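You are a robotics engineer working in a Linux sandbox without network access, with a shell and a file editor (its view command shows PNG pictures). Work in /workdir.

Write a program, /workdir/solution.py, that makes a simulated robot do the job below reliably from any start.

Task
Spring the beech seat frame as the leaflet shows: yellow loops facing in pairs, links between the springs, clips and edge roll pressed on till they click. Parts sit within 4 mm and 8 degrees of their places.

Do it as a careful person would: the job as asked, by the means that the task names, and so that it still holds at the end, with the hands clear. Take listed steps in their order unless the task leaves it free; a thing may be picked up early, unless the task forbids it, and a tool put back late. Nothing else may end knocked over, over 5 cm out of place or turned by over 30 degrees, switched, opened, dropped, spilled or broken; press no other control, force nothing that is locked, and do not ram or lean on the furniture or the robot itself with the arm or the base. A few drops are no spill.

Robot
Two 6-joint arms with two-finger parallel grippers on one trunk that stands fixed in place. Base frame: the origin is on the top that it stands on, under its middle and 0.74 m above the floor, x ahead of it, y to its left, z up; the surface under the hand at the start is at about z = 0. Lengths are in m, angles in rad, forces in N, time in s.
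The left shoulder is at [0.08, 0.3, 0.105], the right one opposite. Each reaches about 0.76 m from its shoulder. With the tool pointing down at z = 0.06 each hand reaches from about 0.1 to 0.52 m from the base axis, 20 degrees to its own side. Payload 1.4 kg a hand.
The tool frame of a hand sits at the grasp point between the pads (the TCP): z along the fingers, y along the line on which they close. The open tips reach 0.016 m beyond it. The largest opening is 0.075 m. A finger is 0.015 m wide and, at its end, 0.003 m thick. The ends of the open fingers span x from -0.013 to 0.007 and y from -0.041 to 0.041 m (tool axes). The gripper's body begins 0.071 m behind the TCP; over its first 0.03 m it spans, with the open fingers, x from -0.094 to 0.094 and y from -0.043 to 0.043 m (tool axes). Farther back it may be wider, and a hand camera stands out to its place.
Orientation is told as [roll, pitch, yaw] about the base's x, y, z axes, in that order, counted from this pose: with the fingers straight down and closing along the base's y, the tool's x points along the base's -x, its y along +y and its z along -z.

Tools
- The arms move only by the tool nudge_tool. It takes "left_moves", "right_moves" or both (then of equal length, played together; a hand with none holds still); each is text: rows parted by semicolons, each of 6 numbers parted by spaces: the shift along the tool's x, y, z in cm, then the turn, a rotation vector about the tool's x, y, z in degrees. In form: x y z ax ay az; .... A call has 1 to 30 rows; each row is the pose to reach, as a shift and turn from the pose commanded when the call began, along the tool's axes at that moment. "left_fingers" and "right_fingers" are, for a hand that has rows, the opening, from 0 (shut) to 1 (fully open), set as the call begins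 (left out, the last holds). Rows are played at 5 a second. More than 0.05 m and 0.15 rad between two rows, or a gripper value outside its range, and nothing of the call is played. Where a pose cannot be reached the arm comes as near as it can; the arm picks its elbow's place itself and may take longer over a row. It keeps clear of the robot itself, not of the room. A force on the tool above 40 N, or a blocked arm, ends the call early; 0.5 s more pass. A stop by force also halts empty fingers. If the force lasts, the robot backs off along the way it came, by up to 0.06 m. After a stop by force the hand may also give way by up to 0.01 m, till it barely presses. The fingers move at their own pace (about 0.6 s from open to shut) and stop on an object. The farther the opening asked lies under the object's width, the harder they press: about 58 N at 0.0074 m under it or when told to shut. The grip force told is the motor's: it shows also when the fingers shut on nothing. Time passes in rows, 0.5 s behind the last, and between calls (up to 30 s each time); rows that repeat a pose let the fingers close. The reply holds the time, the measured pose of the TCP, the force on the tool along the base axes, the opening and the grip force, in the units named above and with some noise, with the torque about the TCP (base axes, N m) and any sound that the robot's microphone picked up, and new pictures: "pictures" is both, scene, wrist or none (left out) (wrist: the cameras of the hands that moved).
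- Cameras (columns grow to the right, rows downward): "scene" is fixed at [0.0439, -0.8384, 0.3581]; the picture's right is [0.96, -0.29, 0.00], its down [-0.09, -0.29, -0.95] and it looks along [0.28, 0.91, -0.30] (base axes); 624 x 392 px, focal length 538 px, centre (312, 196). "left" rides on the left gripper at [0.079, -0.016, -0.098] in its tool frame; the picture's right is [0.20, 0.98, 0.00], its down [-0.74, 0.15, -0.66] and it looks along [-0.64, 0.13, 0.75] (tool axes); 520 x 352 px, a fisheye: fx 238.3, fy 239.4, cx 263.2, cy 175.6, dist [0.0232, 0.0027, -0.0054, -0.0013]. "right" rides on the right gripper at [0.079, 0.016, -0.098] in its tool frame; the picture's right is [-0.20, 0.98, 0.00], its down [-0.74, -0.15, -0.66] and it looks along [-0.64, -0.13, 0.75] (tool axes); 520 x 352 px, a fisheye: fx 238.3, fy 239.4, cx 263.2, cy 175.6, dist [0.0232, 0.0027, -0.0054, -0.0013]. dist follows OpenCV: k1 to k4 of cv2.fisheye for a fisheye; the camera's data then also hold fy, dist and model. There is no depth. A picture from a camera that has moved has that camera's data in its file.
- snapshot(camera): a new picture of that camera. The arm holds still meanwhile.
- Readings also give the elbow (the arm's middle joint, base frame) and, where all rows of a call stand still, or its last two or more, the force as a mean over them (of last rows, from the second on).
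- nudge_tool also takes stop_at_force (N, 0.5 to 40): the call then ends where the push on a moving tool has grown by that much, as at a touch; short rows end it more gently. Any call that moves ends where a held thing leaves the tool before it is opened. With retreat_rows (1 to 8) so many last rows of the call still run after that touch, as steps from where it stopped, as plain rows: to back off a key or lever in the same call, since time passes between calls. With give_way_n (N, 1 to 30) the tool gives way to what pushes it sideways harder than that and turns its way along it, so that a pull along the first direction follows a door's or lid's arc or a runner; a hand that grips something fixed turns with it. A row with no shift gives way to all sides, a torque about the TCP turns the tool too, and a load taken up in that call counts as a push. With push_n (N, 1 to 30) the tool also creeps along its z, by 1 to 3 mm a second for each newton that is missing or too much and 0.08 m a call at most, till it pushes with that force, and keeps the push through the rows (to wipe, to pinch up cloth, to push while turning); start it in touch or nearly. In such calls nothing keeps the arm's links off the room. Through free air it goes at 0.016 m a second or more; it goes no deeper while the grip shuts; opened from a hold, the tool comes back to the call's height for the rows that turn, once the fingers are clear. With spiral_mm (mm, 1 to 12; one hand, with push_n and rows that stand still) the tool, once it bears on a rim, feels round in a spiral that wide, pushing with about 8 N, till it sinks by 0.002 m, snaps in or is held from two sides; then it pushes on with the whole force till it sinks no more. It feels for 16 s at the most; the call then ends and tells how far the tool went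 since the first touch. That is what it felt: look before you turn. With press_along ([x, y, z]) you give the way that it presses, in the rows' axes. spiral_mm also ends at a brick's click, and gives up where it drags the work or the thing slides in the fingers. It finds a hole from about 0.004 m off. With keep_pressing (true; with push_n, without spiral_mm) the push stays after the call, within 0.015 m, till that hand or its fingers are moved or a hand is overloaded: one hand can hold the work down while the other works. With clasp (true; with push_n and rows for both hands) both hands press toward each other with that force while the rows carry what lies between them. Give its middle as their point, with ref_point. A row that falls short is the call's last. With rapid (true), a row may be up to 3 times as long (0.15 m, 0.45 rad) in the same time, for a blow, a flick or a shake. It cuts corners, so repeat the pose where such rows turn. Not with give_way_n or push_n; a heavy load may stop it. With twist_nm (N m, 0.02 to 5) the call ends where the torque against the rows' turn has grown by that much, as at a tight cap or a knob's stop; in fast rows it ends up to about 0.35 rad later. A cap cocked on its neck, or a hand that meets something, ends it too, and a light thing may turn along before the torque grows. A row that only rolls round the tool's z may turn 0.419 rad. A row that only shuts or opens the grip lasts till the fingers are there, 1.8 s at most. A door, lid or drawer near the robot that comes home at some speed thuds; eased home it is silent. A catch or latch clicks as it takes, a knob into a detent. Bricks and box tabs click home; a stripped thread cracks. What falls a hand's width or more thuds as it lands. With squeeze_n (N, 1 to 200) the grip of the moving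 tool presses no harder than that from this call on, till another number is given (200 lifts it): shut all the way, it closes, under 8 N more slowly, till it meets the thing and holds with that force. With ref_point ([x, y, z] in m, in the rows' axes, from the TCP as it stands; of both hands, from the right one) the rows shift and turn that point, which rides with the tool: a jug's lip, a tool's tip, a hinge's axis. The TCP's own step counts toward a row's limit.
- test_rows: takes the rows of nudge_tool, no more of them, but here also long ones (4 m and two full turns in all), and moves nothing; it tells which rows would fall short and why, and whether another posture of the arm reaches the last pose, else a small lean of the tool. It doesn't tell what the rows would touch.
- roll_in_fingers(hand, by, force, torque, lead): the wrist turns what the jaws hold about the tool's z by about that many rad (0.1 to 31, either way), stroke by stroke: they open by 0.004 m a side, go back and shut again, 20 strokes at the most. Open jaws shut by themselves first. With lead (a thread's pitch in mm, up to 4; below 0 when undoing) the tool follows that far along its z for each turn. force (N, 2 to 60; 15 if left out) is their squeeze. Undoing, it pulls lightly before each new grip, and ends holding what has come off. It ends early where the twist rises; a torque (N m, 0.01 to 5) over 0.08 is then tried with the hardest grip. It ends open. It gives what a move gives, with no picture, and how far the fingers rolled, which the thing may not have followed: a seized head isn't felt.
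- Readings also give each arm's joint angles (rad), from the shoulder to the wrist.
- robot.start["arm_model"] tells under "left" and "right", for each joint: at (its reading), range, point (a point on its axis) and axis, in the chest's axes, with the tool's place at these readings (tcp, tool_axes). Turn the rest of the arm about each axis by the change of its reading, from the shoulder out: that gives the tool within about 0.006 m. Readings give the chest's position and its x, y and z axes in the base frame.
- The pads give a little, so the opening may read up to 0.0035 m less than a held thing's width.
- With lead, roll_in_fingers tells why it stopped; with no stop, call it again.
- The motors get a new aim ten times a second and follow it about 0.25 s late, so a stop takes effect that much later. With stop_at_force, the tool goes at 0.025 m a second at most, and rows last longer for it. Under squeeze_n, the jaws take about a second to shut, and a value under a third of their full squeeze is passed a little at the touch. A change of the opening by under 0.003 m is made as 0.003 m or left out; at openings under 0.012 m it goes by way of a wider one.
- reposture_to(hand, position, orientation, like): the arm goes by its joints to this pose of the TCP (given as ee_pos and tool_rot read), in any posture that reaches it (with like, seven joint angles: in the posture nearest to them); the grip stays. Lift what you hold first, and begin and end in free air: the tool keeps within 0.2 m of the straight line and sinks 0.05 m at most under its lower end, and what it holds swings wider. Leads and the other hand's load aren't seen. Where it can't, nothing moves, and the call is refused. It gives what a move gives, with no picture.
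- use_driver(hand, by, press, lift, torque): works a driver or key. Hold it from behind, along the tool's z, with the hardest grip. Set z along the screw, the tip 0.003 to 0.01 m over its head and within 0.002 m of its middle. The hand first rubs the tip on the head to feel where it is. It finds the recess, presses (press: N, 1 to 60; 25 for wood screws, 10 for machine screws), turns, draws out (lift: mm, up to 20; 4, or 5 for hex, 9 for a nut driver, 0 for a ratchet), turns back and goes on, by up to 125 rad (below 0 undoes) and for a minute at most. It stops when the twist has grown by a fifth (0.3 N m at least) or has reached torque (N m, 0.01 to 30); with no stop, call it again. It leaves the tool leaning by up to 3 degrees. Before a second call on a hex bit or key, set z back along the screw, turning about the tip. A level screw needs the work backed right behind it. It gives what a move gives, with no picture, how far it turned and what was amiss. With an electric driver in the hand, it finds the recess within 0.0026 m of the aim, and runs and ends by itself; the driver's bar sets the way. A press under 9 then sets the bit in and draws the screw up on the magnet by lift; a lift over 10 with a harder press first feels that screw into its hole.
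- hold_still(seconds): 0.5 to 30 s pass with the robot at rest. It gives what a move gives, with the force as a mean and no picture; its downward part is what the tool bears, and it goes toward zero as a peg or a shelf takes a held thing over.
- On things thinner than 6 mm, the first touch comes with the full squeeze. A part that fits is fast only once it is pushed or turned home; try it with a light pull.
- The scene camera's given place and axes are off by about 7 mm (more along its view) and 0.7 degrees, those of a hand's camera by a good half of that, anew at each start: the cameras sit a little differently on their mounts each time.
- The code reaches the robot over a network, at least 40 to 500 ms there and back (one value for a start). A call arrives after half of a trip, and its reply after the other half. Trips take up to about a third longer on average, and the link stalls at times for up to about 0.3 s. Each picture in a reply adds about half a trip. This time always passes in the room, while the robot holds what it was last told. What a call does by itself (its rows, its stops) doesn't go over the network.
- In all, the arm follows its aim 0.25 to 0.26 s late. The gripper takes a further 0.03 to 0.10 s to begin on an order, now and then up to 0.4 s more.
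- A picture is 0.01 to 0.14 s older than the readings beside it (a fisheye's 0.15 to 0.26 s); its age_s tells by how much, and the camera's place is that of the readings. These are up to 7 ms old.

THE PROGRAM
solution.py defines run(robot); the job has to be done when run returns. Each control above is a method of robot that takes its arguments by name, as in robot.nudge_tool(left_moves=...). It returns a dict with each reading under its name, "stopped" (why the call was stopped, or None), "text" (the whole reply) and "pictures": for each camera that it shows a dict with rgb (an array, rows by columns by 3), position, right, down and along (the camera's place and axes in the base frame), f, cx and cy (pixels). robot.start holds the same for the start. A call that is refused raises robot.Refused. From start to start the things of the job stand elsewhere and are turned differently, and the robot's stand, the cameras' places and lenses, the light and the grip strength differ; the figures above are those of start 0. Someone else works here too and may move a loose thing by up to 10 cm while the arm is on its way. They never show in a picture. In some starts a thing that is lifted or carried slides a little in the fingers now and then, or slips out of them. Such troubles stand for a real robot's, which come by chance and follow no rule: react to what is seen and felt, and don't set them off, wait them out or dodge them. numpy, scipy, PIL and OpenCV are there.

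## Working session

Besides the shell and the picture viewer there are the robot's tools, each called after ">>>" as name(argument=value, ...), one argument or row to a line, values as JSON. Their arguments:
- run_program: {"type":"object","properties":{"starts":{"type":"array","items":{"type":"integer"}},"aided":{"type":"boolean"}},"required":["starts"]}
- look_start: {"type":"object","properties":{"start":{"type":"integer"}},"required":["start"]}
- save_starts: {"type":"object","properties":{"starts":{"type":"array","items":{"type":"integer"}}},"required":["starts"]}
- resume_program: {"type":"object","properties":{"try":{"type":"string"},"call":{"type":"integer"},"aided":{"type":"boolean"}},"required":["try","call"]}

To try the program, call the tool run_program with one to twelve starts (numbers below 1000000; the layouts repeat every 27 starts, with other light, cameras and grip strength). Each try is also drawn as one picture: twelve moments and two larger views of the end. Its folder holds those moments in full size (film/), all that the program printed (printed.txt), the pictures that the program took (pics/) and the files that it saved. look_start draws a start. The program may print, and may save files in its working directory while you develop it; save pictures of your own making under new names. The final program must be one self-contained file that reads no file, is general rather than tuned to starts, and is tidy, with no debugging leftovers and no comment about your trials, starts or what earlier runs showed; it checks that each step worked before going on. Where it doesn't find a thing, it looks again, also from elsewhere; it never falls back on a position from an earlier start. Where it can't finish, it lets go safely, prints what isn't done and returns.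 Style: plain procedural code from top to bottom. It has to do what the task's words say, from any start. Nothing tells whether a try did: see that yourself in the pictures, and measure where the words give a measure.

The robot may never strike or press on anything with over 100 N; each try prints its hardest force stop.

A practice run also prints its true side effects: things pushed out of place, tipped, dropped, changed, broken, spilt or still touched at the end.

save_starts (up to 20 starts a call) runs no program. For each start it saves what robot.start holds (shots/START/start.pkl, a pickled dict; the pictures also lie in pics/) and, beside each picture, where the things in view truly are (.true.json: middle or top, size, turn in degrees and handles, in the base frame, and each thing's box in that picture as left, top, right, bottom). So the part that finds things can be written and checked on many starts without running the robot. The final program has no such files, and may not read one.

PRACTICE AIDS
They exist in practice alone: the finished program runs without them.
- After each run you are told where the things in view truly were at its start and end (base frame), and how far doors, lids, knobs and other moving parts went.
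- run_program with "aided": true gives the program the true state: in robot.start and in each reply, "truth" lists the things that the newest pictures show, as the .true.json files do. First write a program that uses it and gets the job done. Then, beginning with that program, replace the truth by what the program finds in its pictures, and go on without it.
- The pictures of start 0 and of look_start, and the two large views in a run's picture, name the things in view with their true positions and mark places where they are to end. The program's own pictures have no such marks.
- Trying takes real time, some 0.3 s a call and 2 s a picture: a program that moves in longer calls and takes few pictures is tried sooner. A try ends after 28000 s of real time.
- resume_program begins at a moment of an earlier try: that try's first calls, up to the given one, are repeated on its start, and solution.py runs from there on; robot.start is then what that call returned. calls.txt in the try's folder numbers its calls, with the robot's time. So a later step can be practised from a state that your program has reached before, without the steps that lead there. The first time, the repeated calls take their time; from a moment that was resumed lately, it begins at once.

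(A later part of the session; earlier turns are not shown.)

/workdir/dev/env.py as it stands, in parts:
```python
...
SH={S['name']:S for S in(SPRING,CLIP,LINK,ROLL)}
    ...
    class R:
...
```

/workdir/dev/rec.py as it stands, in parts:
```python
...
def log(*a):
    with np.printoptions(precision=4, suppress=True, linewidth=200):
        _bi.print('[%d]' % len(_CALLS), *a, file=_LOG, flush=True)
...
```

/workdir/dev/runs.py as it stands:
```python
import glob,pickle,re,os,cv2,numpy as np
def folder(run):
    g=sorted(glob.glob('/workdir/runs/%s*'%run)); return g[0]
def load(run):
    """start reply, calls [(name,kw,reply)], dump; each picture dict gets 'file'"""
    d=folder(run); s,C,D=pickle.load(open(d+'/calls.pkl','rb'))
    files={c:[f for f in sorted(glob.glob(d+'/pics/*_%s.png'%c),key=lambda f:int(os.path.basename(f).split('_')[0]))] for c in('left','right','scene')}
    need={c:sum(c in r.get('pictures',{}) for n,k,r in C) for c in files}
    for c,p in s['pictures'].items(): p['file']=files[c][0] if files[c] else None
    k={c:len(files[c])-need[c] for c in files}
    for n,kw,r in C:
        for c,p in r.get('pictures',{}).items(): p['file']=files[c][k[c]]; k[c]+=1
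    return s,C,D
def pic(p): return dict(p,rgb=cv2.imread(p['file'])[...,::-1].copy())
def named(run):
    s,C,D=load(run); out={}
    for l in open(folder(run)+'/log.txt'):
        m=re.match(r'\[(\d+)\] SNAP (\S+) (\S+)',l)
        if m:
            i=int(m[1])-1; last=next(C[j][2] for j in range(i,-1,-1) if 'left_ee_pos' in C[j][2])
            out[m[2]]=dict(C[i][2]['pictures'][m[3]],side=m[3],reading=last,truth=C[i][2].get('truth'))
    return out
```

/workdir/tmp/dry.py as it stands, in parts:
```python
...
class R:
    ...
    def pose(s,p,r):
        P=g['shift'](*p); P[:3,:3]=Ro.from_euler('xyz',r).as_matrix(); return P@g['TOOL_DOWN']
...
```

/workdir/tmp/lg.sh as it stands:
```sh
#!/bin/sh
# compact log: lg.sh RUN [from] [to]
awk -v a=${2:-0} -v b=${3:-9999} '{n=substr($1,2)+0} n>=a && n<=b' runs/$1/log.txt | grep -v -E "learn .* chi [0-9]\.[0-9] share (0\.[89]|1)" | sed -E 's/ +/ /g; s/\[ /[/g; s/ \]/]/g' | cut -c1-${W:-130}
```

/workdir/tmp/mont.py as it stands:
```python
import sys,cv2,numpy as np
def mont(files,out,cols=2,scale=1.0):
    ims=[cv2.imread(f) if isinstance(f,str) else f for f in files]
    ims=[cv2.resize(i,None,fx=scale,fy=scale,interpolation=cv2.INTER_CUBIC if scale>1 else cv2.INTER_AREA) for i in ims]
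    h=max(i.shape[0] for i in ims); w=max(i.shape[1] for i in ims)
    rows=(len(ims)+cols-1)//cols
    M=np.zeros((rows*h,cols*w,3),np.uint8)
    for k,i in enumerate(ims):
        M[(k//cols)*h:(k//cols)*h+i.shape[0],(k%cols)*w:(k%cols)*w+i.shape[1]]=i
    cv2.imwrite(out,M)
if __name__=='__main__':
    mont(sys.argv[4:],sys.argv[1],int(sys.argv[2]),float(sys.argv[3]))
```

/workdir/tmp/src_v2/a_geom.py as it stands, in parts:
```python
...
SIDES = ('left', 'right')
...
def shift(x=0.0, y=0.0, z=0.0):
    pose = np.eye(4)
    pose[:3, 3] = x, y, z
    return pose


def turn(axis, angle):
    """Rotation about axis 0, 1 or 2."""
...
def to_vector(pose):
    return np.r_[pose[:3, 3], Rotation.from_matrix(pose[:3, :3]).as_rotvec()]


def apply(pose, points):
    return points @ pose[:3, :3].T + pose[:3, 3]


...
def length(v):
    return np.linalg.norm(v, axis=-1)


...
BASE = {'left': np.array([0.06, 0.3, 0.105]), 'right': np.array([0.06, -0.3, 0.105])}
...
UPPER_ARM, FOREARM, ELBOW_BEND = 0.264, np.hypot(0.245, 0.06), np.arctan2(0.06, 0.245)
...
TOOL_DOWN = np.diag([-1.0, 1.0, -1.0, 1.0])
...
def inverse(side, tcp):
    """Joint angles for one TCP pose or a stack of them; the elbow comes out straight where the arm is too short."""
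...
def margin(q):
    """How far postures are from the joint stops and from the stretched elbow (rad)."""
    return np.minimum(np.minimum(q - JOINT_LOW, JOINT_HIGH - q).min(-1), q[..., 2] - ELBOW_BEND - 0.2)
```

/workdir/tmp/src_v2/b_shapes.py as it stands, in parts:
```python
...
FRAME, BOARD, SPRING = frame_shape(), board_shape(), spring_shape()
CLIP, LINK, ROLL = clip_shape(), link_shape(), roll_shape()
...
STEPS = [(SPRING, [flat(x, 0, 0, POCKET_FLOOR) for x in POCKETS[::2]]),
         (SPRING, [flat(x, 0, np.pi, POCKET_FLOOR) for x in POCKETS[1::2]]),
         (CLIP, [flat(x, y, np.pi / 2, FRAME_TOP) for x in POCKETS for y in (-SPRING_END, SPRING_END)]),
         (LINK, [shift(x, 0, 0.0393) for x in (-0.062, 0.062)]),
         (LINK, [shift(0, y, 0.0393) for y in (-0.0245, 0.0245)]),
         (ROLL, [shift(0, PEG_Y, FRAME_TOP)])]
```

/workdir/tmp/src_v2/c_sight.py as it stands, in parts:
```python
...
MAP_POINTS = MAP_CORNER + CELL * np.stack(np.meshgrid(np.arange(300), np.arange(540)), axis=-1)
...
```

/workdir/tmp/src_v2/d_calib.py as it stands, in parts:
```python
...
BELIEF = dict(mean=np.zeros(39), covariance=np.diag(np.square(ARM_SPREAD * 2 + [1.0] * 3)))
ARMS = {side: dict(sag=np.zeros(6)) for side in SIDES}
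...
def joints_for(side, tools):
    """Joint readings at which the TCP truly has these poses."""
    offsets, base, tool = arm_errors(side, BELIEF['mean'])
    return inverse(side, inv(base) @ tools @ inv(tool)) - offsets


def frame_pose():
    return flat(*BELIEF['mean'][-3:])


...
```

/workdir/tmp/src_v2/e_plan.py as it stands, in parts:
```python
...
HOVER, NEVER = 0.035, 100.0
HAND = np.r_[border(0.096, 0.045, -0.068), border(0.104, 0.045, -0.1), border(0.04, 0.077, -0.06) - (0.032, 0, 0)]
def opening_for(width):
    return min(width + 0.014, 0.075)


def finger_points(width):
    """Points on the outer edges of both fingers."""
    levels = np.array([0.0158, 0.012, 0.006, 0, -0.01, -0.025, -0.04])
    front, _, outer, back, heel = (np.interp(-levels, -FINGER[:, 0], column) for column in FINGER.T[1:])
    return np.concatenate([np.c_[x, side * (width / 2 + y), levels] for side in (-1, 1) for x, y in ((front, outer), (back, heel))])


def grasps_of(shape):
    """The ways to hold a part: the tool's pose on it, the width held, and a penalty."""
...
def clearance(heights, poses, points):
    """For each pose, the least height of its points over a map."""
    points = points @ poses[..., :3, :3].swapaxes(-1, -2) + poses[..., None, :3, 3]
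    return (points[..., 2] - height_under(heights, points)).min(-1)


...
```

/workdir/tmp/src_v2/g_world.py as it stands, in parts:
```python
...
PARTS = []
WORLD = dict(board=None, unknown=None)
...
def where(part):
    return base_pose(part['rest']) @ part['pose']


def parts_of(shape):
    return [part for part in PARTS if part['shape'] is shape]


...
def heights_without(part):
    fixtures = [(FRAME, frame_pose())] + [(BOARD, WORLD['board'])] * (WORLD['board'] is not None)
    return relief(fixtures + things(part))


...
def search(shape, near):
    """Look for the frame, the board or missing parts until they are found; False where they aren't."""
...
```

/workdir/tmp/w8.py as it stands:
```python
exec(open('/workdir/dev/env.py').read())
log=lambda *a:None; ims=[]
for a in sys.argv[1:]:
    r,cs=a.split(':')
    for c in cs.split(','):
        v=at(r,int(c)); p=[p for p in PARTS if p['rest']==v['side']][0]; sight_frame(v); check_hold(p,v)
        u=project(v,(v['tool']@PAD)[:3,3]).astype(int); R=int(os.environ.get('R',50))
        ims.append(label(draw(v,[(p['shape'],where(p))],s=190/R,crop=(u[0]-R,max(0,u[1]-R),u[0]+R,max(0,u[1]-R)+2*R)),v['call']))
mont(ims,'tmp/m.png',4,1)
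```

View /workdir/tmp/m.png

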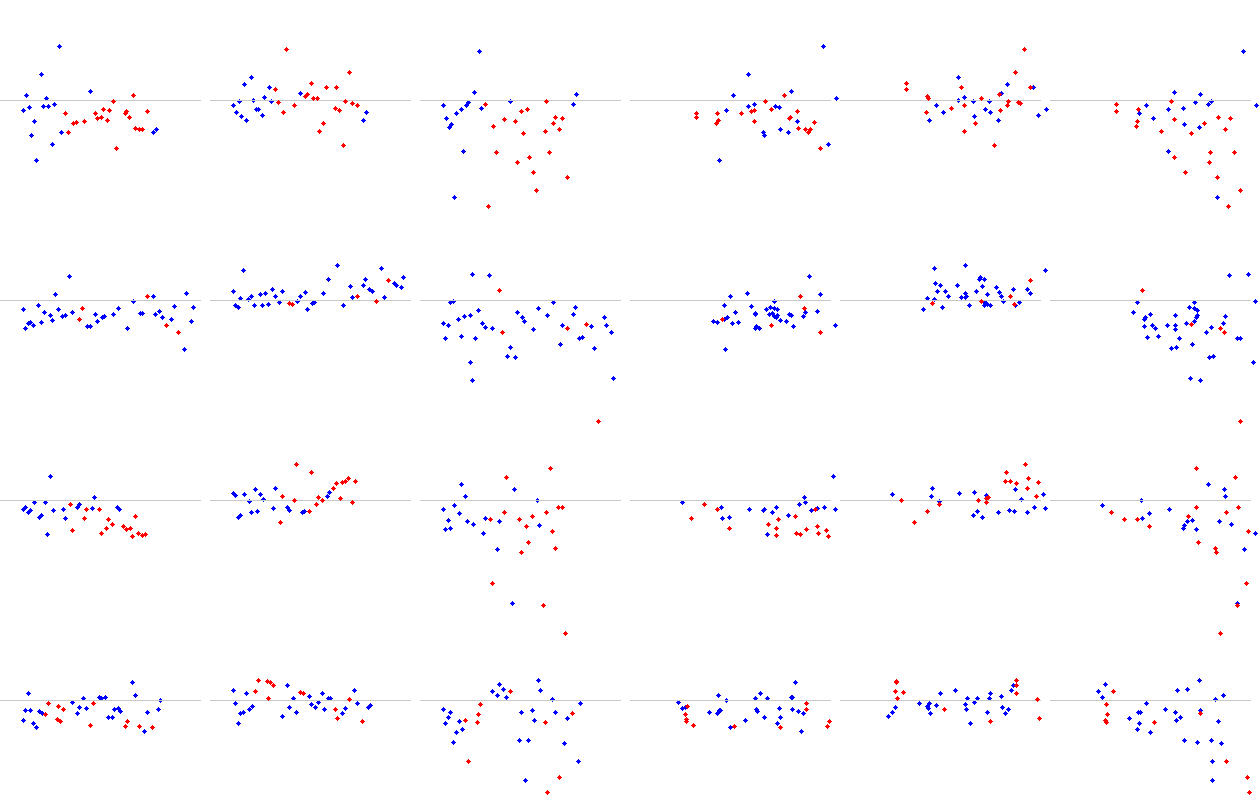

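```bash
cd /workdir; W=330 tmp/lg.sh 020_start5 100 145 | grep -v "'stops so far: [12][^']*'\] None"; W=150 tmp/lg.sh 020_start5 300 330| grep -v "TEXT \['stops"; W=150 tmp/lg.sh 020_start1 408 430;  W=150 tmp/lg.sh 020_start6 349 353
```

```text
[100] relocate 0.98 195 [-0.6 0.5 0. 2.9 -10.5 -1.]
[100] ===== clip left cost 2.6 True width 0.032 lean -25 [0.241 -0.234 2.467] [0.031 0.1103]
[102] track board [(0.83, 519, 1)]
[102] relocate 0.7 35 [0. -0.2 -0.1 -1.2 0.3 -0.3]
[104] GRIP clip left off [-0.1 0.4 -0.3 0.4 -5.2 1.2] width 0.031
[107] held (0.87, 33, [0.9, -0.0, 0.1, -0.5, 2.2, 0.6])
[107] ALIGN depth -28.1 [1.4 -0. 42.1 -1.1 -6.3 -0.6]
[109] held (0.71, 27, [0.9, 0.0, 0.1, -0.4, 3.5, 0.4]) (1.0, 37, [-1.3, -0.0, 2.9, -1.8, -123.0, 2.6])
[109] ALIGN depth 13.9 [0.7 -2.7 0.1 -128. -5.3 4.1]
[111] PRESS 22 [0.04, -0.5, 20.6] z 22.6
[112] PRESS 29 [1.48, -1.18, 26.68] z 18.4
[113] TEXT ['stops so far: 1', 'stopped in row 4 (left hand): the arm was blocked; the commanded pose is now the measured one'] stopped in row 4 (left hand): the arm was blocked; the commanded pose is now the measured one
[113] PRESS 35 [-0.27, -1.55, 30.25] z 30.0
[116] relocate 0.91 50 [1.1 0.9 0.6 -0.1 -0.3 2.5]
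[116] NOT HOME
[116] ===== clip left cost 0.7 True width 0.016 lean 20 [0.507 0.074 3.056] [0.031 0.1103]
[121] relocate 0.94 49 [-2.1 -0.2 2.2 5.4 -3.3 12.2]
[123] GRIP clip left off [-1.6 -0.5 -1. 3.3 -6.6 3.2] width 0.0149
[124] PRESS 22 [-0.26, -0.15, 19.19] z 27.0
[127] ===== clip left cost 2.1 True width 0.016 lean 35 [0.342 -0.199 2.463] [-0.093 -0.1103]
[129] track board [(0.75, 456, 1)]
[129] relocate 0.98 49 [-0.2 0.1 0.1 0. -5. 1.]
[131] GRIP clip left off [-1.8 -0.4 -1.6 -0.9 -3.8 -1.8] width 0.0146
[134] held (0.9, 35, [0.5, 0.1, -0.0, 0.5, 5.2, 0.4])
[134] ALIGN depth -31.4 [2. -0.2 45.3 -4.8 -7.7 2.4]
[136] held (0.34, 13, [0.4, 0.2, -0.0, 0.2, -4.2, 0.3])
[136] ALIGN depth 7.6 [-0.4 -0.2 6.4 0.7 1.8 -3.7]
[138] PRESS 22 None z 25.6
[139] TEXT ['stops so far: 2, the hardest at 40 N', 'stopped in row 1 (left hand): the force on the tool passed its limit at 40 N (the readings are from after the stop); the commanded pose is now the measured one'] stopped in row 1 (left hand): the force on the tool passed its limit at 40 N (the readings are from after the stop)
[140] ===== clip right cost 2.0 True width 0.016 lean 30 [0.256 -0.307 2.461] [0.093 0.1103]
[145] track board [(0.86, 483, 5)]
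[145] relocate 1.0 53 [-0.3 -0. 0.1 -0.1 -5.3 -3.1]
[302] relocate 0.96 89 [-0.4 0.8 0.5 -8.2 -3.9 0.1]
[302] SEARCH edge roll [0.4007 -0.0919]
[304] found edge roll [0.401 -0.098 3.081] 0.91 0.99
[304] ===== edge roll right cost 0.4 True width 0.025 lean 15 [0.401 -0.098 3.081] [0. -0.146]
[306] track edge roll [(0.99, 218, 2)]
[308] GRIP edge roll right off [-0.9 1.2 -1.7 -3.3 -5.6 0.9] width 0.025
[312] held (0.93, 142, [-0.1, 0.6, -0.1, -1.5, 2.3, 3.0])
[312] ALIGN depth -12.2 [1.5 -0.9 24.2 -7.4 -21.2 -3.8]
[314] held (0.9, 137, [0.2, 0.5, 0.1, -0.6, 0.2, 2.9])
[314] ALIGN depth 9.7 [1.7 -0.2 2.3 4.3 -4.1 -0.4]
[316] TEXT ['heard: snap', 'stops so far: 2, the hardest at 40 N'] None
[316] PRESS 22 [0.22, 0.23, 20.99] z 27.3
[410] relocate 0.99 90 [-0.1 -0.4 -1. 3.7 -5.3 3.7]
[410] SEARCH edge roll [0.3918 0.0173]
[412] found edge roll [0.389 0.024 0.02] 0.92 0.98
[412] ===== edge roll left cost 0.0 True width 0.025 lean 5 [0.389 0.024 0.02] [0. -0.146]
[414] track edge roll [(0.93, 196, 1)]
[416] GRIP edge roll left off [-0.1 -0.3 -1.3 0.7 -1.4 2.1] width 0.0252
[419] held (0.95, 116, [-0.3, -0.1, -0.7, 5.0, 21.3, -2.5])
[419] ALIGN depth -17.8 [0.6 0.9 29.8 -3.1 24.5 8.6]
[421] held (0.99, 117, [0.1, 0.4, 0.4, -3.6, -5.4, 5.9])
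[421] ALIGN depth 8.7 [0.2 0.5 3.3 6.9 -27.2 -6.9]
[423] PRESS 22 [-1.82, 0.68, 19.15] z 29.0
[424] TEXT ['heard: snap'] None
[424] PRESS 29 [-0.94, 0.12, 24.8] z 26.2
[351] relocate 0.92 84 [-1.6 -1.3 -0.4 -9.1 4.4 -5.1]
[351] SEARCH edge roll [0.3723 0.0134]
[353] found edge roll [0.374 0.013 -0.051] 0.9 0.94
[353] ===== edge roll left cost 101.4 True width 0.025 lean 5 [0.374 0.013 -0.051] [0. -0.146]
[353] SEARCH edge roll [0.3737 0.0134]
```

```bash
cd /workdir; cat > tmp/p2.py <<'E'
exec(open('/workdir/dev/env.py').read())
L=pickle.load(open('dev/layouts.pkl','rb'))
for k in range(27):
    F=L[k]['frame']; R=F@STEPS[-1][1][0]
    print(k,'frame',to_vector(F)[[0,1,5]].round(3),'roll seat',R[:2,3].round(3),'r',[round(float(length(R[:2,3]-BASE[s][:2])),3) for s in SIDES],'roll',[to_vector(x)[[0,1,5]].round(2) for x in L[k]['roll']])
E
python3 tmp/p2.py; for l in 7 20; do echo; grep -E "=====|FAIL|found" /tmp/fake/$l/log.txt | head -24 | cut -c1-130; done
```

```text
0 frame [0.31 0.13 1.78] roll seat [0.45 0.16] r [0.417, 0.604] roll [array([ 0.44, -0.1 , -3.14])]
1 frame [0.32 0.2  0.  ] roll seat [0.32 0.06] r [0.354, 0.442] roll [array([ 0.37,  0.  , -2.99])]
2 frame [ 0.37  0.05 -1.59] roll seat [0.22 0.06] r [0.293, 0.39] roll [array([ 0.46, -0.19,  0.09])]
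3 frame [ 0.35  0.03 -1.59] roll seat [0.21 0.03] r [0.309, 0.362] roll [array([ 0.4 , -0.22,  0.09])]
4 frame [ 0.39  0.13 -0.05] roll seat [ 0.39 -0.01] r [0.451, 0.435] roll [array([ 0.34, -0.13,  2.93])]
5 frame [ 0.41  0.12 -1.66] roll seat [0.26 0.13] r [0.262, 0.475] roll [array([ 0.42, -0.1 ,  3.09])]
6 frame [ 0.3   0.27 -1.54] roll seat [0.15 0.26] r [0.098, 0.569] roll [array([ 0.4 ,  0.04, -0.25])]
7 frame [ 0.38  0.25 -1.62] roll seat [0.23 0.26] r [0.176, 0.585] roll [array([0.34, 0.06, 3.05])]
8 frame [ 0.32  0.04 -1.47] roll seat [0.17 0.02] r [0.299, 0.342] roll [array([ 0.48, -0.22,  3.1 ])]
9 frame [ 0.38 -0.18  1.66] roll seat [ 0.53 -0.17] r [0.663, 0.483] roll [array([ 0.39, -0.37,  0.11])]
10 frame [ 0.39  0.23 -1.48] roll seat [0.25 0.21] r [0.208, 0.547] roll [array([ 0.38,  0.01, -3.03])]
11 frame [0.31 0.03 1.43] roll seat [0.46 0.01] r [0.49, 0.502] roll [array([ 0.48, -0.21, -3.13])]
12 frame [ 0.33  0.19 -1.4 ] roll seat [0.18 0.16] r [0.185, 0.478] roll [array([ 0.36, -0.04, -0.01])]
13 frame [ 0.4   0.14 -1.52] roll seat [0.25 0.14] r [0.254, 0.478] roll [array([ 0.34, -0.08,  0.07])]
14 frame [ 0.41  0.07 -1.69] roll seat [0.26 0.09] r [0.288, 0.441] roll [array([ 0.41, -0.19,  0.1 ])]
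15 frame [0.3  0.17 0.09] roll seat [0.32 0.02] r [0.379, 0.41] roll [array([ 0.29, -0.1 , -3.09])]
16 frame [ 0.43  0.12 -1.62] roll seat [0.29 0.13] r [0.285, 0.484] roll [array([ 0.46, -0.11,  3.14])]
17 frame [ 0.34  0.21 -2.97] roll seat [0.31 0.36] r [0.258, 0.703] roll [array([ 0.37,  0.02, -3.12])]
18 frame [ 0.35  0.14 -1.59] roll seat [0.2  0.14] r [0.212, 0.462] roll [array([ 0.26, -0.1 ,  0.21])]
19 frame [ 0.41  0.24 -1.61] roll seat [0.26 0.24] r [0.21, 0.577] roll [array([ 0.39,  0.02, -0.05])]
20 frame [ 0.33  0.2  -3.02] roll seat [0.31 0.35] r [0.259, 0.695] roll [array([ 0.36, -0.02,  0.3 ])]
21 frame [ 0.35  0.04 -1.34] roll seat [0.21 0.01] r [0.323, 0.345] roll [array([ 0.49, -0.2 , -0.11])]
22 frame [ 0.37  0.12 -1.68] roll seat [0.22 0.14] r [0.231, 0.467] roll [array([ 0.38, -0.1 , -3.09])]
23 frame [ 0.32  0.19 -1.4 ] roll seat [0.17 0.16] r [0.179, 0.476] roll [array([ 0.39, -0.04,  0.  ])]
24 frame [ 0.36  0.24 -1.57] roll seat [0.21 0.24] r [0.163, 0.561] roll [array([ 0.32,  0.05, -0.31])]
25 frame [ 0.43  0.11 -1.48] roll seat [0.28 0.1 ] r [0.298, 0.457] roll [array([ 0.42, -0.09,  3.09])]
26 frame [ 0.32  0.08 -1.47] roll seat [0.17 0.06] r [0.264, 0.379] roll [array([ 0.48, -0.14, -2.9 ])]

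[36]   found spring [0.434 0.59  0.029] 0.73 1.0
[36]   found spring [0.21  0.587 0.083] 0.72 0.95
[36]   found spring [0.602 0.648 0.224] 0.66 0.98
[36]   found spring [ 0.32   0.561 -0.353] 0.62 1.0
[36]   found link [ 0.421 -0.224 -0.841] 1.0 1.0
[36]   found link [ 0.354 -0.101  1.828] 0.99 1.0
[36]   found link [ 0.524 -0.19  -1.651] 1.0 0.93
[36]   found link [ 0.558 -0.055  2.306] 0.92 0.97
[36]   found edge roll [0.332 0.054 3.042] 0.96 1.0
[36]   found board [ 0.231 -0.13   0.446]
[36] ===== spring left cost 0.0 True width 0.0285 lean -0 [0.21  0.587 0.083] [-0.093  0.   ]
[50] ===== spring left cost 0.0 True width 0.0285 lean -0 [ 0.32   0.561 -0.353] [0.031 0.   ]
[62] ===== spring left cost 101.0 True width 0.0285 lean -0 [0.602 0.648 0.224] [0.093 0.   ]
[62] ===== spring left cost 101.0 True width 0.0285 lean -0 [0.602 0.648 0.224] [0.093 0.   ]
[62] ===== spring left cost 101.0 True width 0.0285 lean -0 [0.602 0.648 0.224] [0.093 0.   ]
[62] ===== spring left cost 101.0 True width 0.0285 lean -0 [0.602 0.648 0.224] [0.093 0.   ]
[62] ===== spring left cost 101.0 True width 0.0285 lean -0 [0.602 0.648 0.224] [0.093 0.   ]
[62] ===== spring left cost 101.0 True width 0.0285 lean -0 [0.602 0.648 0.224] [0.093 0.   ]
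[62] ===== spring left cost 101.0 True width 0.0285 lean -0 [0.602 0.648 0.224] [0.093 0.   ]
[62] ===== spring left cost 101.0 True width 0.0285 lean -0 [0.602 0.648 0.224] [0.093 0.   ]
[62] ===== spring left cost 101.0 True width 0.0285 lean -0 [0.602 0.648 0.224] [0.093 0.   ]
[62] ===== spring left cost 101.0 True width 0.0285 lean -0 [0.602 0.648 0.224] [0.093 0.   ]

[36]   found spring [0.102 0.528 0.12 ] 0.75 1.0
[36]   found spring [0.374 0.598 0.02 ] 0.73 1.0
[36]   found spring [0.46  0.583 0.143] 0.72 1.0
[36]   found spring [0.248 0.56  0.473] 0.74 0.98
[36]   found link [ 0.513 -0.133  1.261] 1.0 1.0
[36]   found link [ 0.422 -0.071  2.318] 0.98 1.0
[36]   found link [ 0.352 -0.092 -1.697] 0.97 1.0
[36]   found link [ 0.44  -0.232 -1.951] 0.99 0.97
[36]   found edge roll [ 0.359 -0.016  0.304] 0.74 1.0
[36]   found board [ 0.208 -0.128  0.315]
[36] ===== spring left cost 4.5 False width 0.0285 lean -0 [0.374 0.598 0.02 ] [-0.093  0.   ]
[49] ===== spring left cost 0.4 True width 0.0285 lean 15 [0.348 0.667 2.978] [-0.093  0.   ]
[62] ===== spring left cost 0.0 True width 0.0285 lean -0 [0.102 0.528 0.12 ] [0.031 0.   ]
[76] ===== spring left cost 0.4 True width 0.0285 lean 15 [0.46  0.583 0.143] [-0.031  0.   ]
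[88] ===== spring left cost 0.0 True width 0.0285 lean -0 [0.248 0.56  0.473] [0.093 0.   ]
[100] ===== clip left cost 100.2 True width 0.016 lean 10 [ 0.213 -0.054  0.315] [-0.093   0.1103]
[100] ===== clip left cost 100.2 True width 0.016 lean 10 [ 0.213 -0.054  0.315] [-0.093   0.1103]
[100] ===== clip left cost 100.2 True width 0.016 lean 10 [ 0.213 -0.054  0.315] [-0.093   0.1103]
[100] ===== clip left cost 100.2 True width 0.016 lean 10 [ 0.213 -0.054  0.315] [-0.093   0.1103]
[100] ===== clip left cost 100.2 True width 0.016 lean 10 [ 0.213 -0.054  0.315] [-0.093   0.1103]
[100] ===== clip left cost 100.2 True width 0.016 lean 10 [ 0.213 -0.054  0.315] [-0.093   0.1103]
[100] ===== clip left cost 100.2 True width 0.016 lean 10 [ 0.213 -0.054  0.315] [-0.093   0.1103]
[100] ===== clip left cost 100.2 True width 0.016 lean 10 [ 0.213 -0.054  0.315] [-0.093   0.1103]
[100] ===== clip left cost 100.2 True width 0.016 lean 10 [ 0.213 -0.054  0.315] [-0.093   0.1103]
```

```bash
cd /workdir; cat > tmp/p3.py <<'E'
exec(open('/workdir/dev/env.py').read())
L=pickle.load(open('dev/layouts.pkl','rb'))
for k in range(27):
    l=L[k]; out=[]
    for n in ('springs','links','clips','roll'):
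        r=[min(length(x[:2,3]-BASE[s][:2]) for s in SIDES) for x in l[n]]; out.append('%s %.3f-%.3f'%(n,min(r),max(r)))
    print(k,*out)
X=[x for x in L[7]['springs'] if x[0,3]>.55][0]; print(to_vector(X))
H=np.zeros(MAP_POINTS.shape[:2],np.float32)
for dy in (0,-.0245,-.049):
  for lean in (30,35,40,45,50):
    tool=shift(-.005,dy)@turn(1,-np.radians(lean))@TOOL_DOWN@shift(.001,0,-.009); tool[2,3]+=.010-apply(tool,finger_points(.0285))[:,2].min()
    q=inverse('left',X@tool); q2=inverse('left',shift(z=.035)@X@tool); print(dy,lean,q,'bend',(q[2]-ELBOW_BEND).round(2),(q2[2]-ELBOW_BEND).round(2),'clear %.3f'%clearance(H,X@tool,HAND))
E
python3 tmp/p3.py
```

```text
0 springs 0.261-0.470 links 0.307-0.496 clips 0.180-0.257 roll 0.428-0.428
1 springs 0.271-0.576 links 0.393-0.539 clips 0.204-0.323 roll 0.432-0.432
2 springs 0.169-0.438 links 0.302-0.482 clips 0.132-0.198 roll 0.412-0.412
3 springs 0.101-0.453 links 0.307-0.540 clips 0.128-0.201 roll 0.352-0.352
4 springs 0.237-0.565 links 0.343-0.566 clips 0.146-0.218 roll 0.324-0.324
5 springs 0.135-0.488 links 0.378-0.525 clips 0.165-0.309 roll 0.407-0.407
6 springs 0.312-0.468 links 0.292-0.554 clips 0.145-0.293 roll 0.425-0.425
7 springs 0.325-0.646 links 0.360-0.562 clips 0.204-0.299 roll 0.368-0.368
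8 springs 0.201-0.466 links 0.334-0.467 clips 0.126-0.203 roll 0.424-0.424
9 springs 0.244-0.411 links 0.390-0.535 clips 0.292-0.382 roll 0.341-0.341
10 springs 0.260-0.554 links 0.398-0.560 clips 0.232-0.332 roll 0.436-0.436
11 springs 0.221-0.444 links 0.292-0.506 clips 0.145-0.214 roll 0.431-0.431
12 springs 0.282-0.556 links 0.333-0.511 clips 0.144-0.292 roll 0.396-0.396
13 springs 0.232-0.483 links 0.369-0.553 clips 0.226-0.310 roll 0.356-0.356
14 springs 0.107-0.468 links 0.355-0.569 clips 0.209-0.270 roll 0.368-0.368
15 springs 0.185-0.486 links 0.354-0.498 clips 0.169-0.284 roll 0.308-0.308
16 springs 0.218-0.489 links 0.376-0.547 clips 0.224-0.284 roll 0.443-0.443
17 springs 0.297-0.506 links 0.362-0.526 clips 0.165-0.282 roll 0.414-0.414
18 springs 0.277-0.470 links 0.372-0.513 clips 0.175-0.239 roll 0.279-0.279
19 springs 0.234-0.526 links 0.364-0.530 clips 0.184-0.296 roll 0.433-0.433
20 springs 0.233-0.491 links 0.359-0.485 clips 0.172-0.290 roll 0.412-0.412
21 springs 0.114-0.467 links 0.305-0.484 clips 0.128-0.215 roll 0.440-0.440
22 springs 0.198-0.484 links 0.332-0.509 clips 0.178-0.256 roll 0.378-0.378
23 springs 0.279-0.504 links 0.337-0.563 clips 0.171-0.247 roll 0.422-0.422
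24 springs 0.297-0.542 links 0.378-0.534 clips 0.171-0.280 roll 0.361-0.361
25 springs 0.245-0.508 links 0.355-0.537 clips 0.208-0.270 roll 0.419-0.419
26 springs 0.173-0.394 links 0.286-0.437 clips 0.108-0.195 roll 0.446-0.446
[0.6  0.65 0.   0.   0.   0.24]
0 30 [-0.61  1.29  0.24  1.11  1.39 -0.32] bend 0.0 0.0 clear 0.038
0 35 [-0.62  1.3   0.24  1.03  1.36 -0.31] bend 0.0 0.0 clear 0.027
0 40 [-0.63  1.31  0.24  0.93  1.33 -0.3 ] bend 0.0 0.0 clear 0.017
0 45 [-0.64  1.07  0.76  0.57  1.3  -0.29] bend 0.52 0.34 clear 0.006
0 50 [-0.65  0.97  1.    0.34  1.27 -0.27] bend 0.75 0.65 clear -0.005
-0.0245 30 [-0.57  1.29  0.24  1.11  1.41 -0.29] bend 0.0 0.0 clear 0.038
-0.0245 35 [-0.58  1.29  0.24  1.02  1.38 -0.28] bend 0.0 0.0 clear 0.027
-0.0245 40 [-0.59  1.15  0.55  0.77  1.35 -0.27] bend 0.31 0.0 clear 0.017
-0.0245 45 [-0.6   1.    0.88  0.5   1.32 -0.25] bend 0.64 0.51 clear 0.006
-0.0245 50 [-0.61  0.92  1.09  0.29  1.3  -0.24] bend 0.85 0.76 clear -0.005
-0.049 30 [-0.53  1.29  0.24  1.11  1.43 -0.25] bend 0.0 0.0 clear 0.038
-0.049 35 [-0.54  1.29  0.24  1.02  1.4  -0.24] bend 0.0 0.0 clear 0.027
-0.049 40 [-0.55  1.07  0.71  0.69  1.38 -0.23] bend 0.47 0.24 clear 0.017
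-0.049 45 [-0.55  0.95  0.98  0.45  1.35 -0.22] bend 0.74 0.62 clear 0.006
-0.049 50 [-0.56  0.88  1.16  0.25  1.33 -0.21] bend 0.92 0.84 clear -0.005
```

```bash
cd /workdir; cat > tmp/p4.py <<'E'
exec(open('/workdir/dev/env.py').read())
def end(path):
    s,C,D=pickle.load(open(path+'/calls.pkl','rb')); B,A,P,b=D['end']
    BELIEF.update(B); WORLD.update(board=b,unknown=D['unknown']); PARTS[:]=[dict(p,shape=SH[p['shape']]) for p in P]
    for h in SIDES: ARMS[h].update(A[h])
def why(part,pose):
    H=heights_without(part)
    for g in grasps_of(part['shape']):
        T=pose@g['tool']; m=[min(margin(joints_for(s,T)),margin(joints_for(s,shift(z=HOVER)@T))+.03) for s in SIDES]
        if max(m)>0: print('  w %.3f lean %3.0f'%(g['width'],np.degrees(np.arcsin(-g['tool'][2,0]))),'margin',np.array(m),'hand %.4f fing %.4f'%(clearance(H,T,HAND),clearance(H,T,finger_points(opening_for(g['width'])))))
if __name__=='__main__':
  end('/tmp/fake/7'); p=[p for p in parts_of(SPRING) if where(p)[0,3]>.55][0]; why(p,where(p))
  end('/tmp/fake/20'); 
  for p in parts_of(SPRING): print(to_vector(p['pose'])*1e3)
  p=min(parts_of(CLIP),key=lambda p:length(where(p)[:2,3]-(.213,-.054))); print('seat'); why(p,frame_pose()@STEPS[2][1][1])
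E
python3 tmp/p4.py | head -24
```

```text
  w 0.029 lean  45 margin [ 0.01 -0.21] hand 0.0036 fing 0.0100
[31.    0.01 27.37 -0.39 -5.21  0.3 ]
[-93.07  -0.04  27.32   0.76  -6.15  -0.74]
[  -31.04     0.02    27.33    11.73    -0.63 -3141.21]
[   92.9      0.07    27.16     7.36    -1.26 -3141.5 ]
seat
  w 0.016 lean  -5 margin [ 0.02 -0.21] hand 0.0768 fing 0.0030
  w 0.016 lean  -0 margin [ 0.12 -0.21] hand 0.0708 fing 0.0030
  w 0.016 lean   5 margin [ 0.21 -0.23] hand 0.0626 fing 0.0030
  w 0.016 lean  10 margin [ 0.29 -0.28] hand 0.0539 fing 0.0030
  w 0.016 lean  15 margin [ 0.37 -0.33] hand 0.0447 fing 0.0030
  w 0.016 lean  20 margin [ 0.44 -0.39] hand 0.0350 fing 0.0030
  w 0.016 lean  25 margin [ 0.51 -0.44] hand 0.0250 fing 0.0035
  w 0.016 lean  30 margin [ 0.59 -0.5 ] hand 0.0147 fing 0.0035
  w 0.016 lean  35 margin [ 0.66 -0.56] hand 0.0042 fing 0.0035
  w 0.016 lean  40 margin [ 0.73 -0.62] hand -0.0065 fing 0.0030
  w 0.016 lean  45 margin [ 0.8  -0.69] hand -0.0172 fing 0.0030
  w 0.016 lean -40 margin [ 0.15 -0.55] hand -0.0082 fing -0.0026
  w 0.016 lean -35 margin [ 0.14 -0.49] hand 0.0026 fing 0.0030
  w 0.016 lean -30 margin [ 0.12 -0.44] hand 0.0133 fing 0.0030
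  w 0.016 lean -25 margin [ 0.11 -0.38] hand 0.0239 fing 0.0030
  w 0.016 lean -20 margin [ 0.09 -0.33] hand 0.0341 fing 0.0030
  w 0.016 lean -15 margin [ 0.06 -0.29] hand 0.0440 fing 0.0030
  w 0.016 lean -10 margin [ 0.04 -0.24] hand 0.0518 fing 0.0030
```

```bash
cd /workdir; cat > tmp/s1.py <<'E'
import re,sys,glob
for f in sys.argv[1:]:
    L=open(f'runs/{f}/log.txt').read(); out=[]
    for b in L.split('=====')[1:]:
        h=b.split('\n')[0].split()
        m=re.match(r' (.*) (left|right) cost (\S+) (\w+) width (\S+) lean (\S+)',b)
        al=len(re.findall('ALIGN',b))-1; pr=re.findall(r'PRESS (\d+)',b)
        t=m[1][0]+('' if m[4]=='True' else '~')+('E' if m[5] in('0.032','0.064') else '')+m[2][0].upper()+m[6].replace('-0','0')
        if al!=1 and not(m[4]=='False' and al<0): t+='*%d'%al
        if pr and pr!=['22']: t+='p'+pr[-1]
        for k,s in (('GRIP FAILED','!G'),('PLACING FAILED','!P'),('NOT HOME','!H'),('LOST','!LOST'),('stopped in','!stop'),('out of reach','!reach'),('SEARCH frame','!Sf'),('SEARCH board','!Sb'),('thud','!thud'),('Traceback','!CRASH')):
            if k in b: t+=s
        if re.search(r'held \(.*\) \(',b): t+='!slid'
        out.append(t)
    print(f,' '.join(out))
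E
python3 tmp/s1.py 019_start2 020_start0 020_start1 020_start5 020_start6; ls runs/020_start0; ls runs | tail -12
```

```text
019_start2 sL5 sL0 s~L5 sL10*2 sL-25 c~R-20 cL10p16 c~R0 cL15p22 cR30p16 cR-20p16 cER10p16 cR20p22 cR5p16 cR0p22 lR30*2 lR15 lR25 lR20 eR10*-1 eR10*5
020_start0 sL-20 sL5 sL10*2 sL0 cEL35 cEL30!slid cEL25!slid cER25*2 cR30*10!P cL15 cR20 cR10 cR5 lR35!H!Sf lL0*-1 lR20*-1!G lR20 lR25 lR30 e~R15 eL10
020_start1 sL5 sL0 s~L35 sL0 s~L15 sL10 cEL25 cEL15 cL-10*4!slid cR20 cL-5!slid cL-5p29!slid cL5*10!P cL5*11!P!slid cL5*3!slid cL0*2 l~R-10 lL5 lL20 l~R5 lL0 l~R25 lL0 eL5p29
020_start5 sL5 sL0 s~L-30 sL10 sL10 cEL-25p35!H!stop!reach!slid cL20*-1 cL35!stop!reach cR30 cL30 cR-20 cL25 cR-10 cR5 l~R0 lL0 lR20 lR35 lR25 eR15
020_start6 sL0 sL0 sL0 sL10 c~R-15*10!P!slid c~R-15*4!slid cL-30!slid cEL15 cEL-5 cR-10*2!slid cL10 cL10 cL5 cL5 lR35 lL10 l~R25 lL-10*2!slid l~R5 lL5 eL5*-1 eL5*-1 eL5*-1 eL5*-1 eL5*-1 eL5*-1 eL5*-1 eL5*-1
calls.pkl
calls.txt
film
film.png
log.txt
pics
printed.txt
solution.py
018_start0
018_start1
018_start2
018_start3
019_start0
019_start1
019_start2
019_start4
020_start0
020_start1
020_start5
020_start6
```

```bash
cd /workdir; for s in 0 1 5 6; do echo == $s; grep -E "held \(.*\) \(" runs/020_start$s/log.txt | sed 's/, / /g' | cut -c1-130; done; R=45 python3 tmp/w8.py 020_start5:107,109,136 020_start6:97,117 020_start1:272,274,276
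```

```text
== 0
[113] held (0.57 39 [2.5 -0.2 0.8 0.7 9.0 -1.0]) (0.69 47 [0.5 0.1 4.1 0.2 -0.9 -1.7])
[127] held (0.05 3 [-0.1 -0.1 0.0 0.3 -0.2 -0.1]) (0.69 37 [-3.0 0.0 -1.2 1.6 -32.6 -2.2])
== 1
[150] held (0.73 19 [0.2 0.1 -0.3 -0.3 -3.2 0.4]) (0.89 24 [1.7 -0.0 -1.9 0.4 -27.8 -0.4])
[192] held (0.85 22 [-1.0 0.1 0.0 -0.3 1.1 0.1]) (0.96 26 [0.5 -0.1 -2.2 -0.9 -102.5 -1.4])
[208] held (0.61 17 [-1.1 -0.0 -0.2 0.3 -0.7 -0.3]) (0.97 28 [0.4 -0.2 -2.0 0.9 -95.5 -1.1])
[269] held (0.77 23 [0.3 -0.0 0.0 -0.5 1.1 0.1]) (1.0 29 [1.9 -0.4 -3.6 -1.2 -25.1 -2.5])
[274] held (0.71 22 [0.1 -0.0 0.3 -0.6 8.0 -0.1]) (0.97 30 [-0.8 0.2 2.2 1.9 46.2 0.7])
[292] held (0.8 24 [0.3 -0.1 0.1 0.3 1.6 -0.3]) (0.93 27 [-0.3 0.1 1.0 1.7 -21.6 0.2])
== 5
[109] held (0.71 27 [0.9 0.0 0.1 -0.4 3.5 0.4]) (1.0 37 [-1.3 -0.0 2.9 -1.8 -123.0 2.6])
== 6
[103] held (0.55 12 [-2.8 -0.2 -0.4 0.4 -2.3 -0.3]) (0.68 15 [-1.4 -0.5 -3.1 2.2 11.0 -1.7])
[107] held (0.55 12 [-2.7 -0.2 -0.4 0.4 -2.8 -0.2]) (0.68 15 [-1.2 -0.6 -3.4 2.9 6.6 -2.4])
[132] held (0.52 13 [-2.2 -0.3 -0.3 0.6 -1.3 -0.3]) (0.64 16 [-1.6 -0.4 -1.7 2.4 13.4 -1.0])
[152] held (0.69 18 [-0.2 -0.1 0.3 0.3 -1.9 -0.0]) (0.85 22 [-1.7 0.5 2.7 -4.9 -19.5 2.3])
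[200] held (0.37 10 [0.4 -0.0 0.0 -0.3 -1.0 0.1]) (0.62 15 [-1.6 -0.4 -2.7 1.2 -52.6 -1.7])
[321] held (0.76 45 [2.4 0.4 -1.2 0.3 -20.0 0.6]) (0.98 60 [3.3 0.1 -3.9 1.1 29.3 0.5])
```

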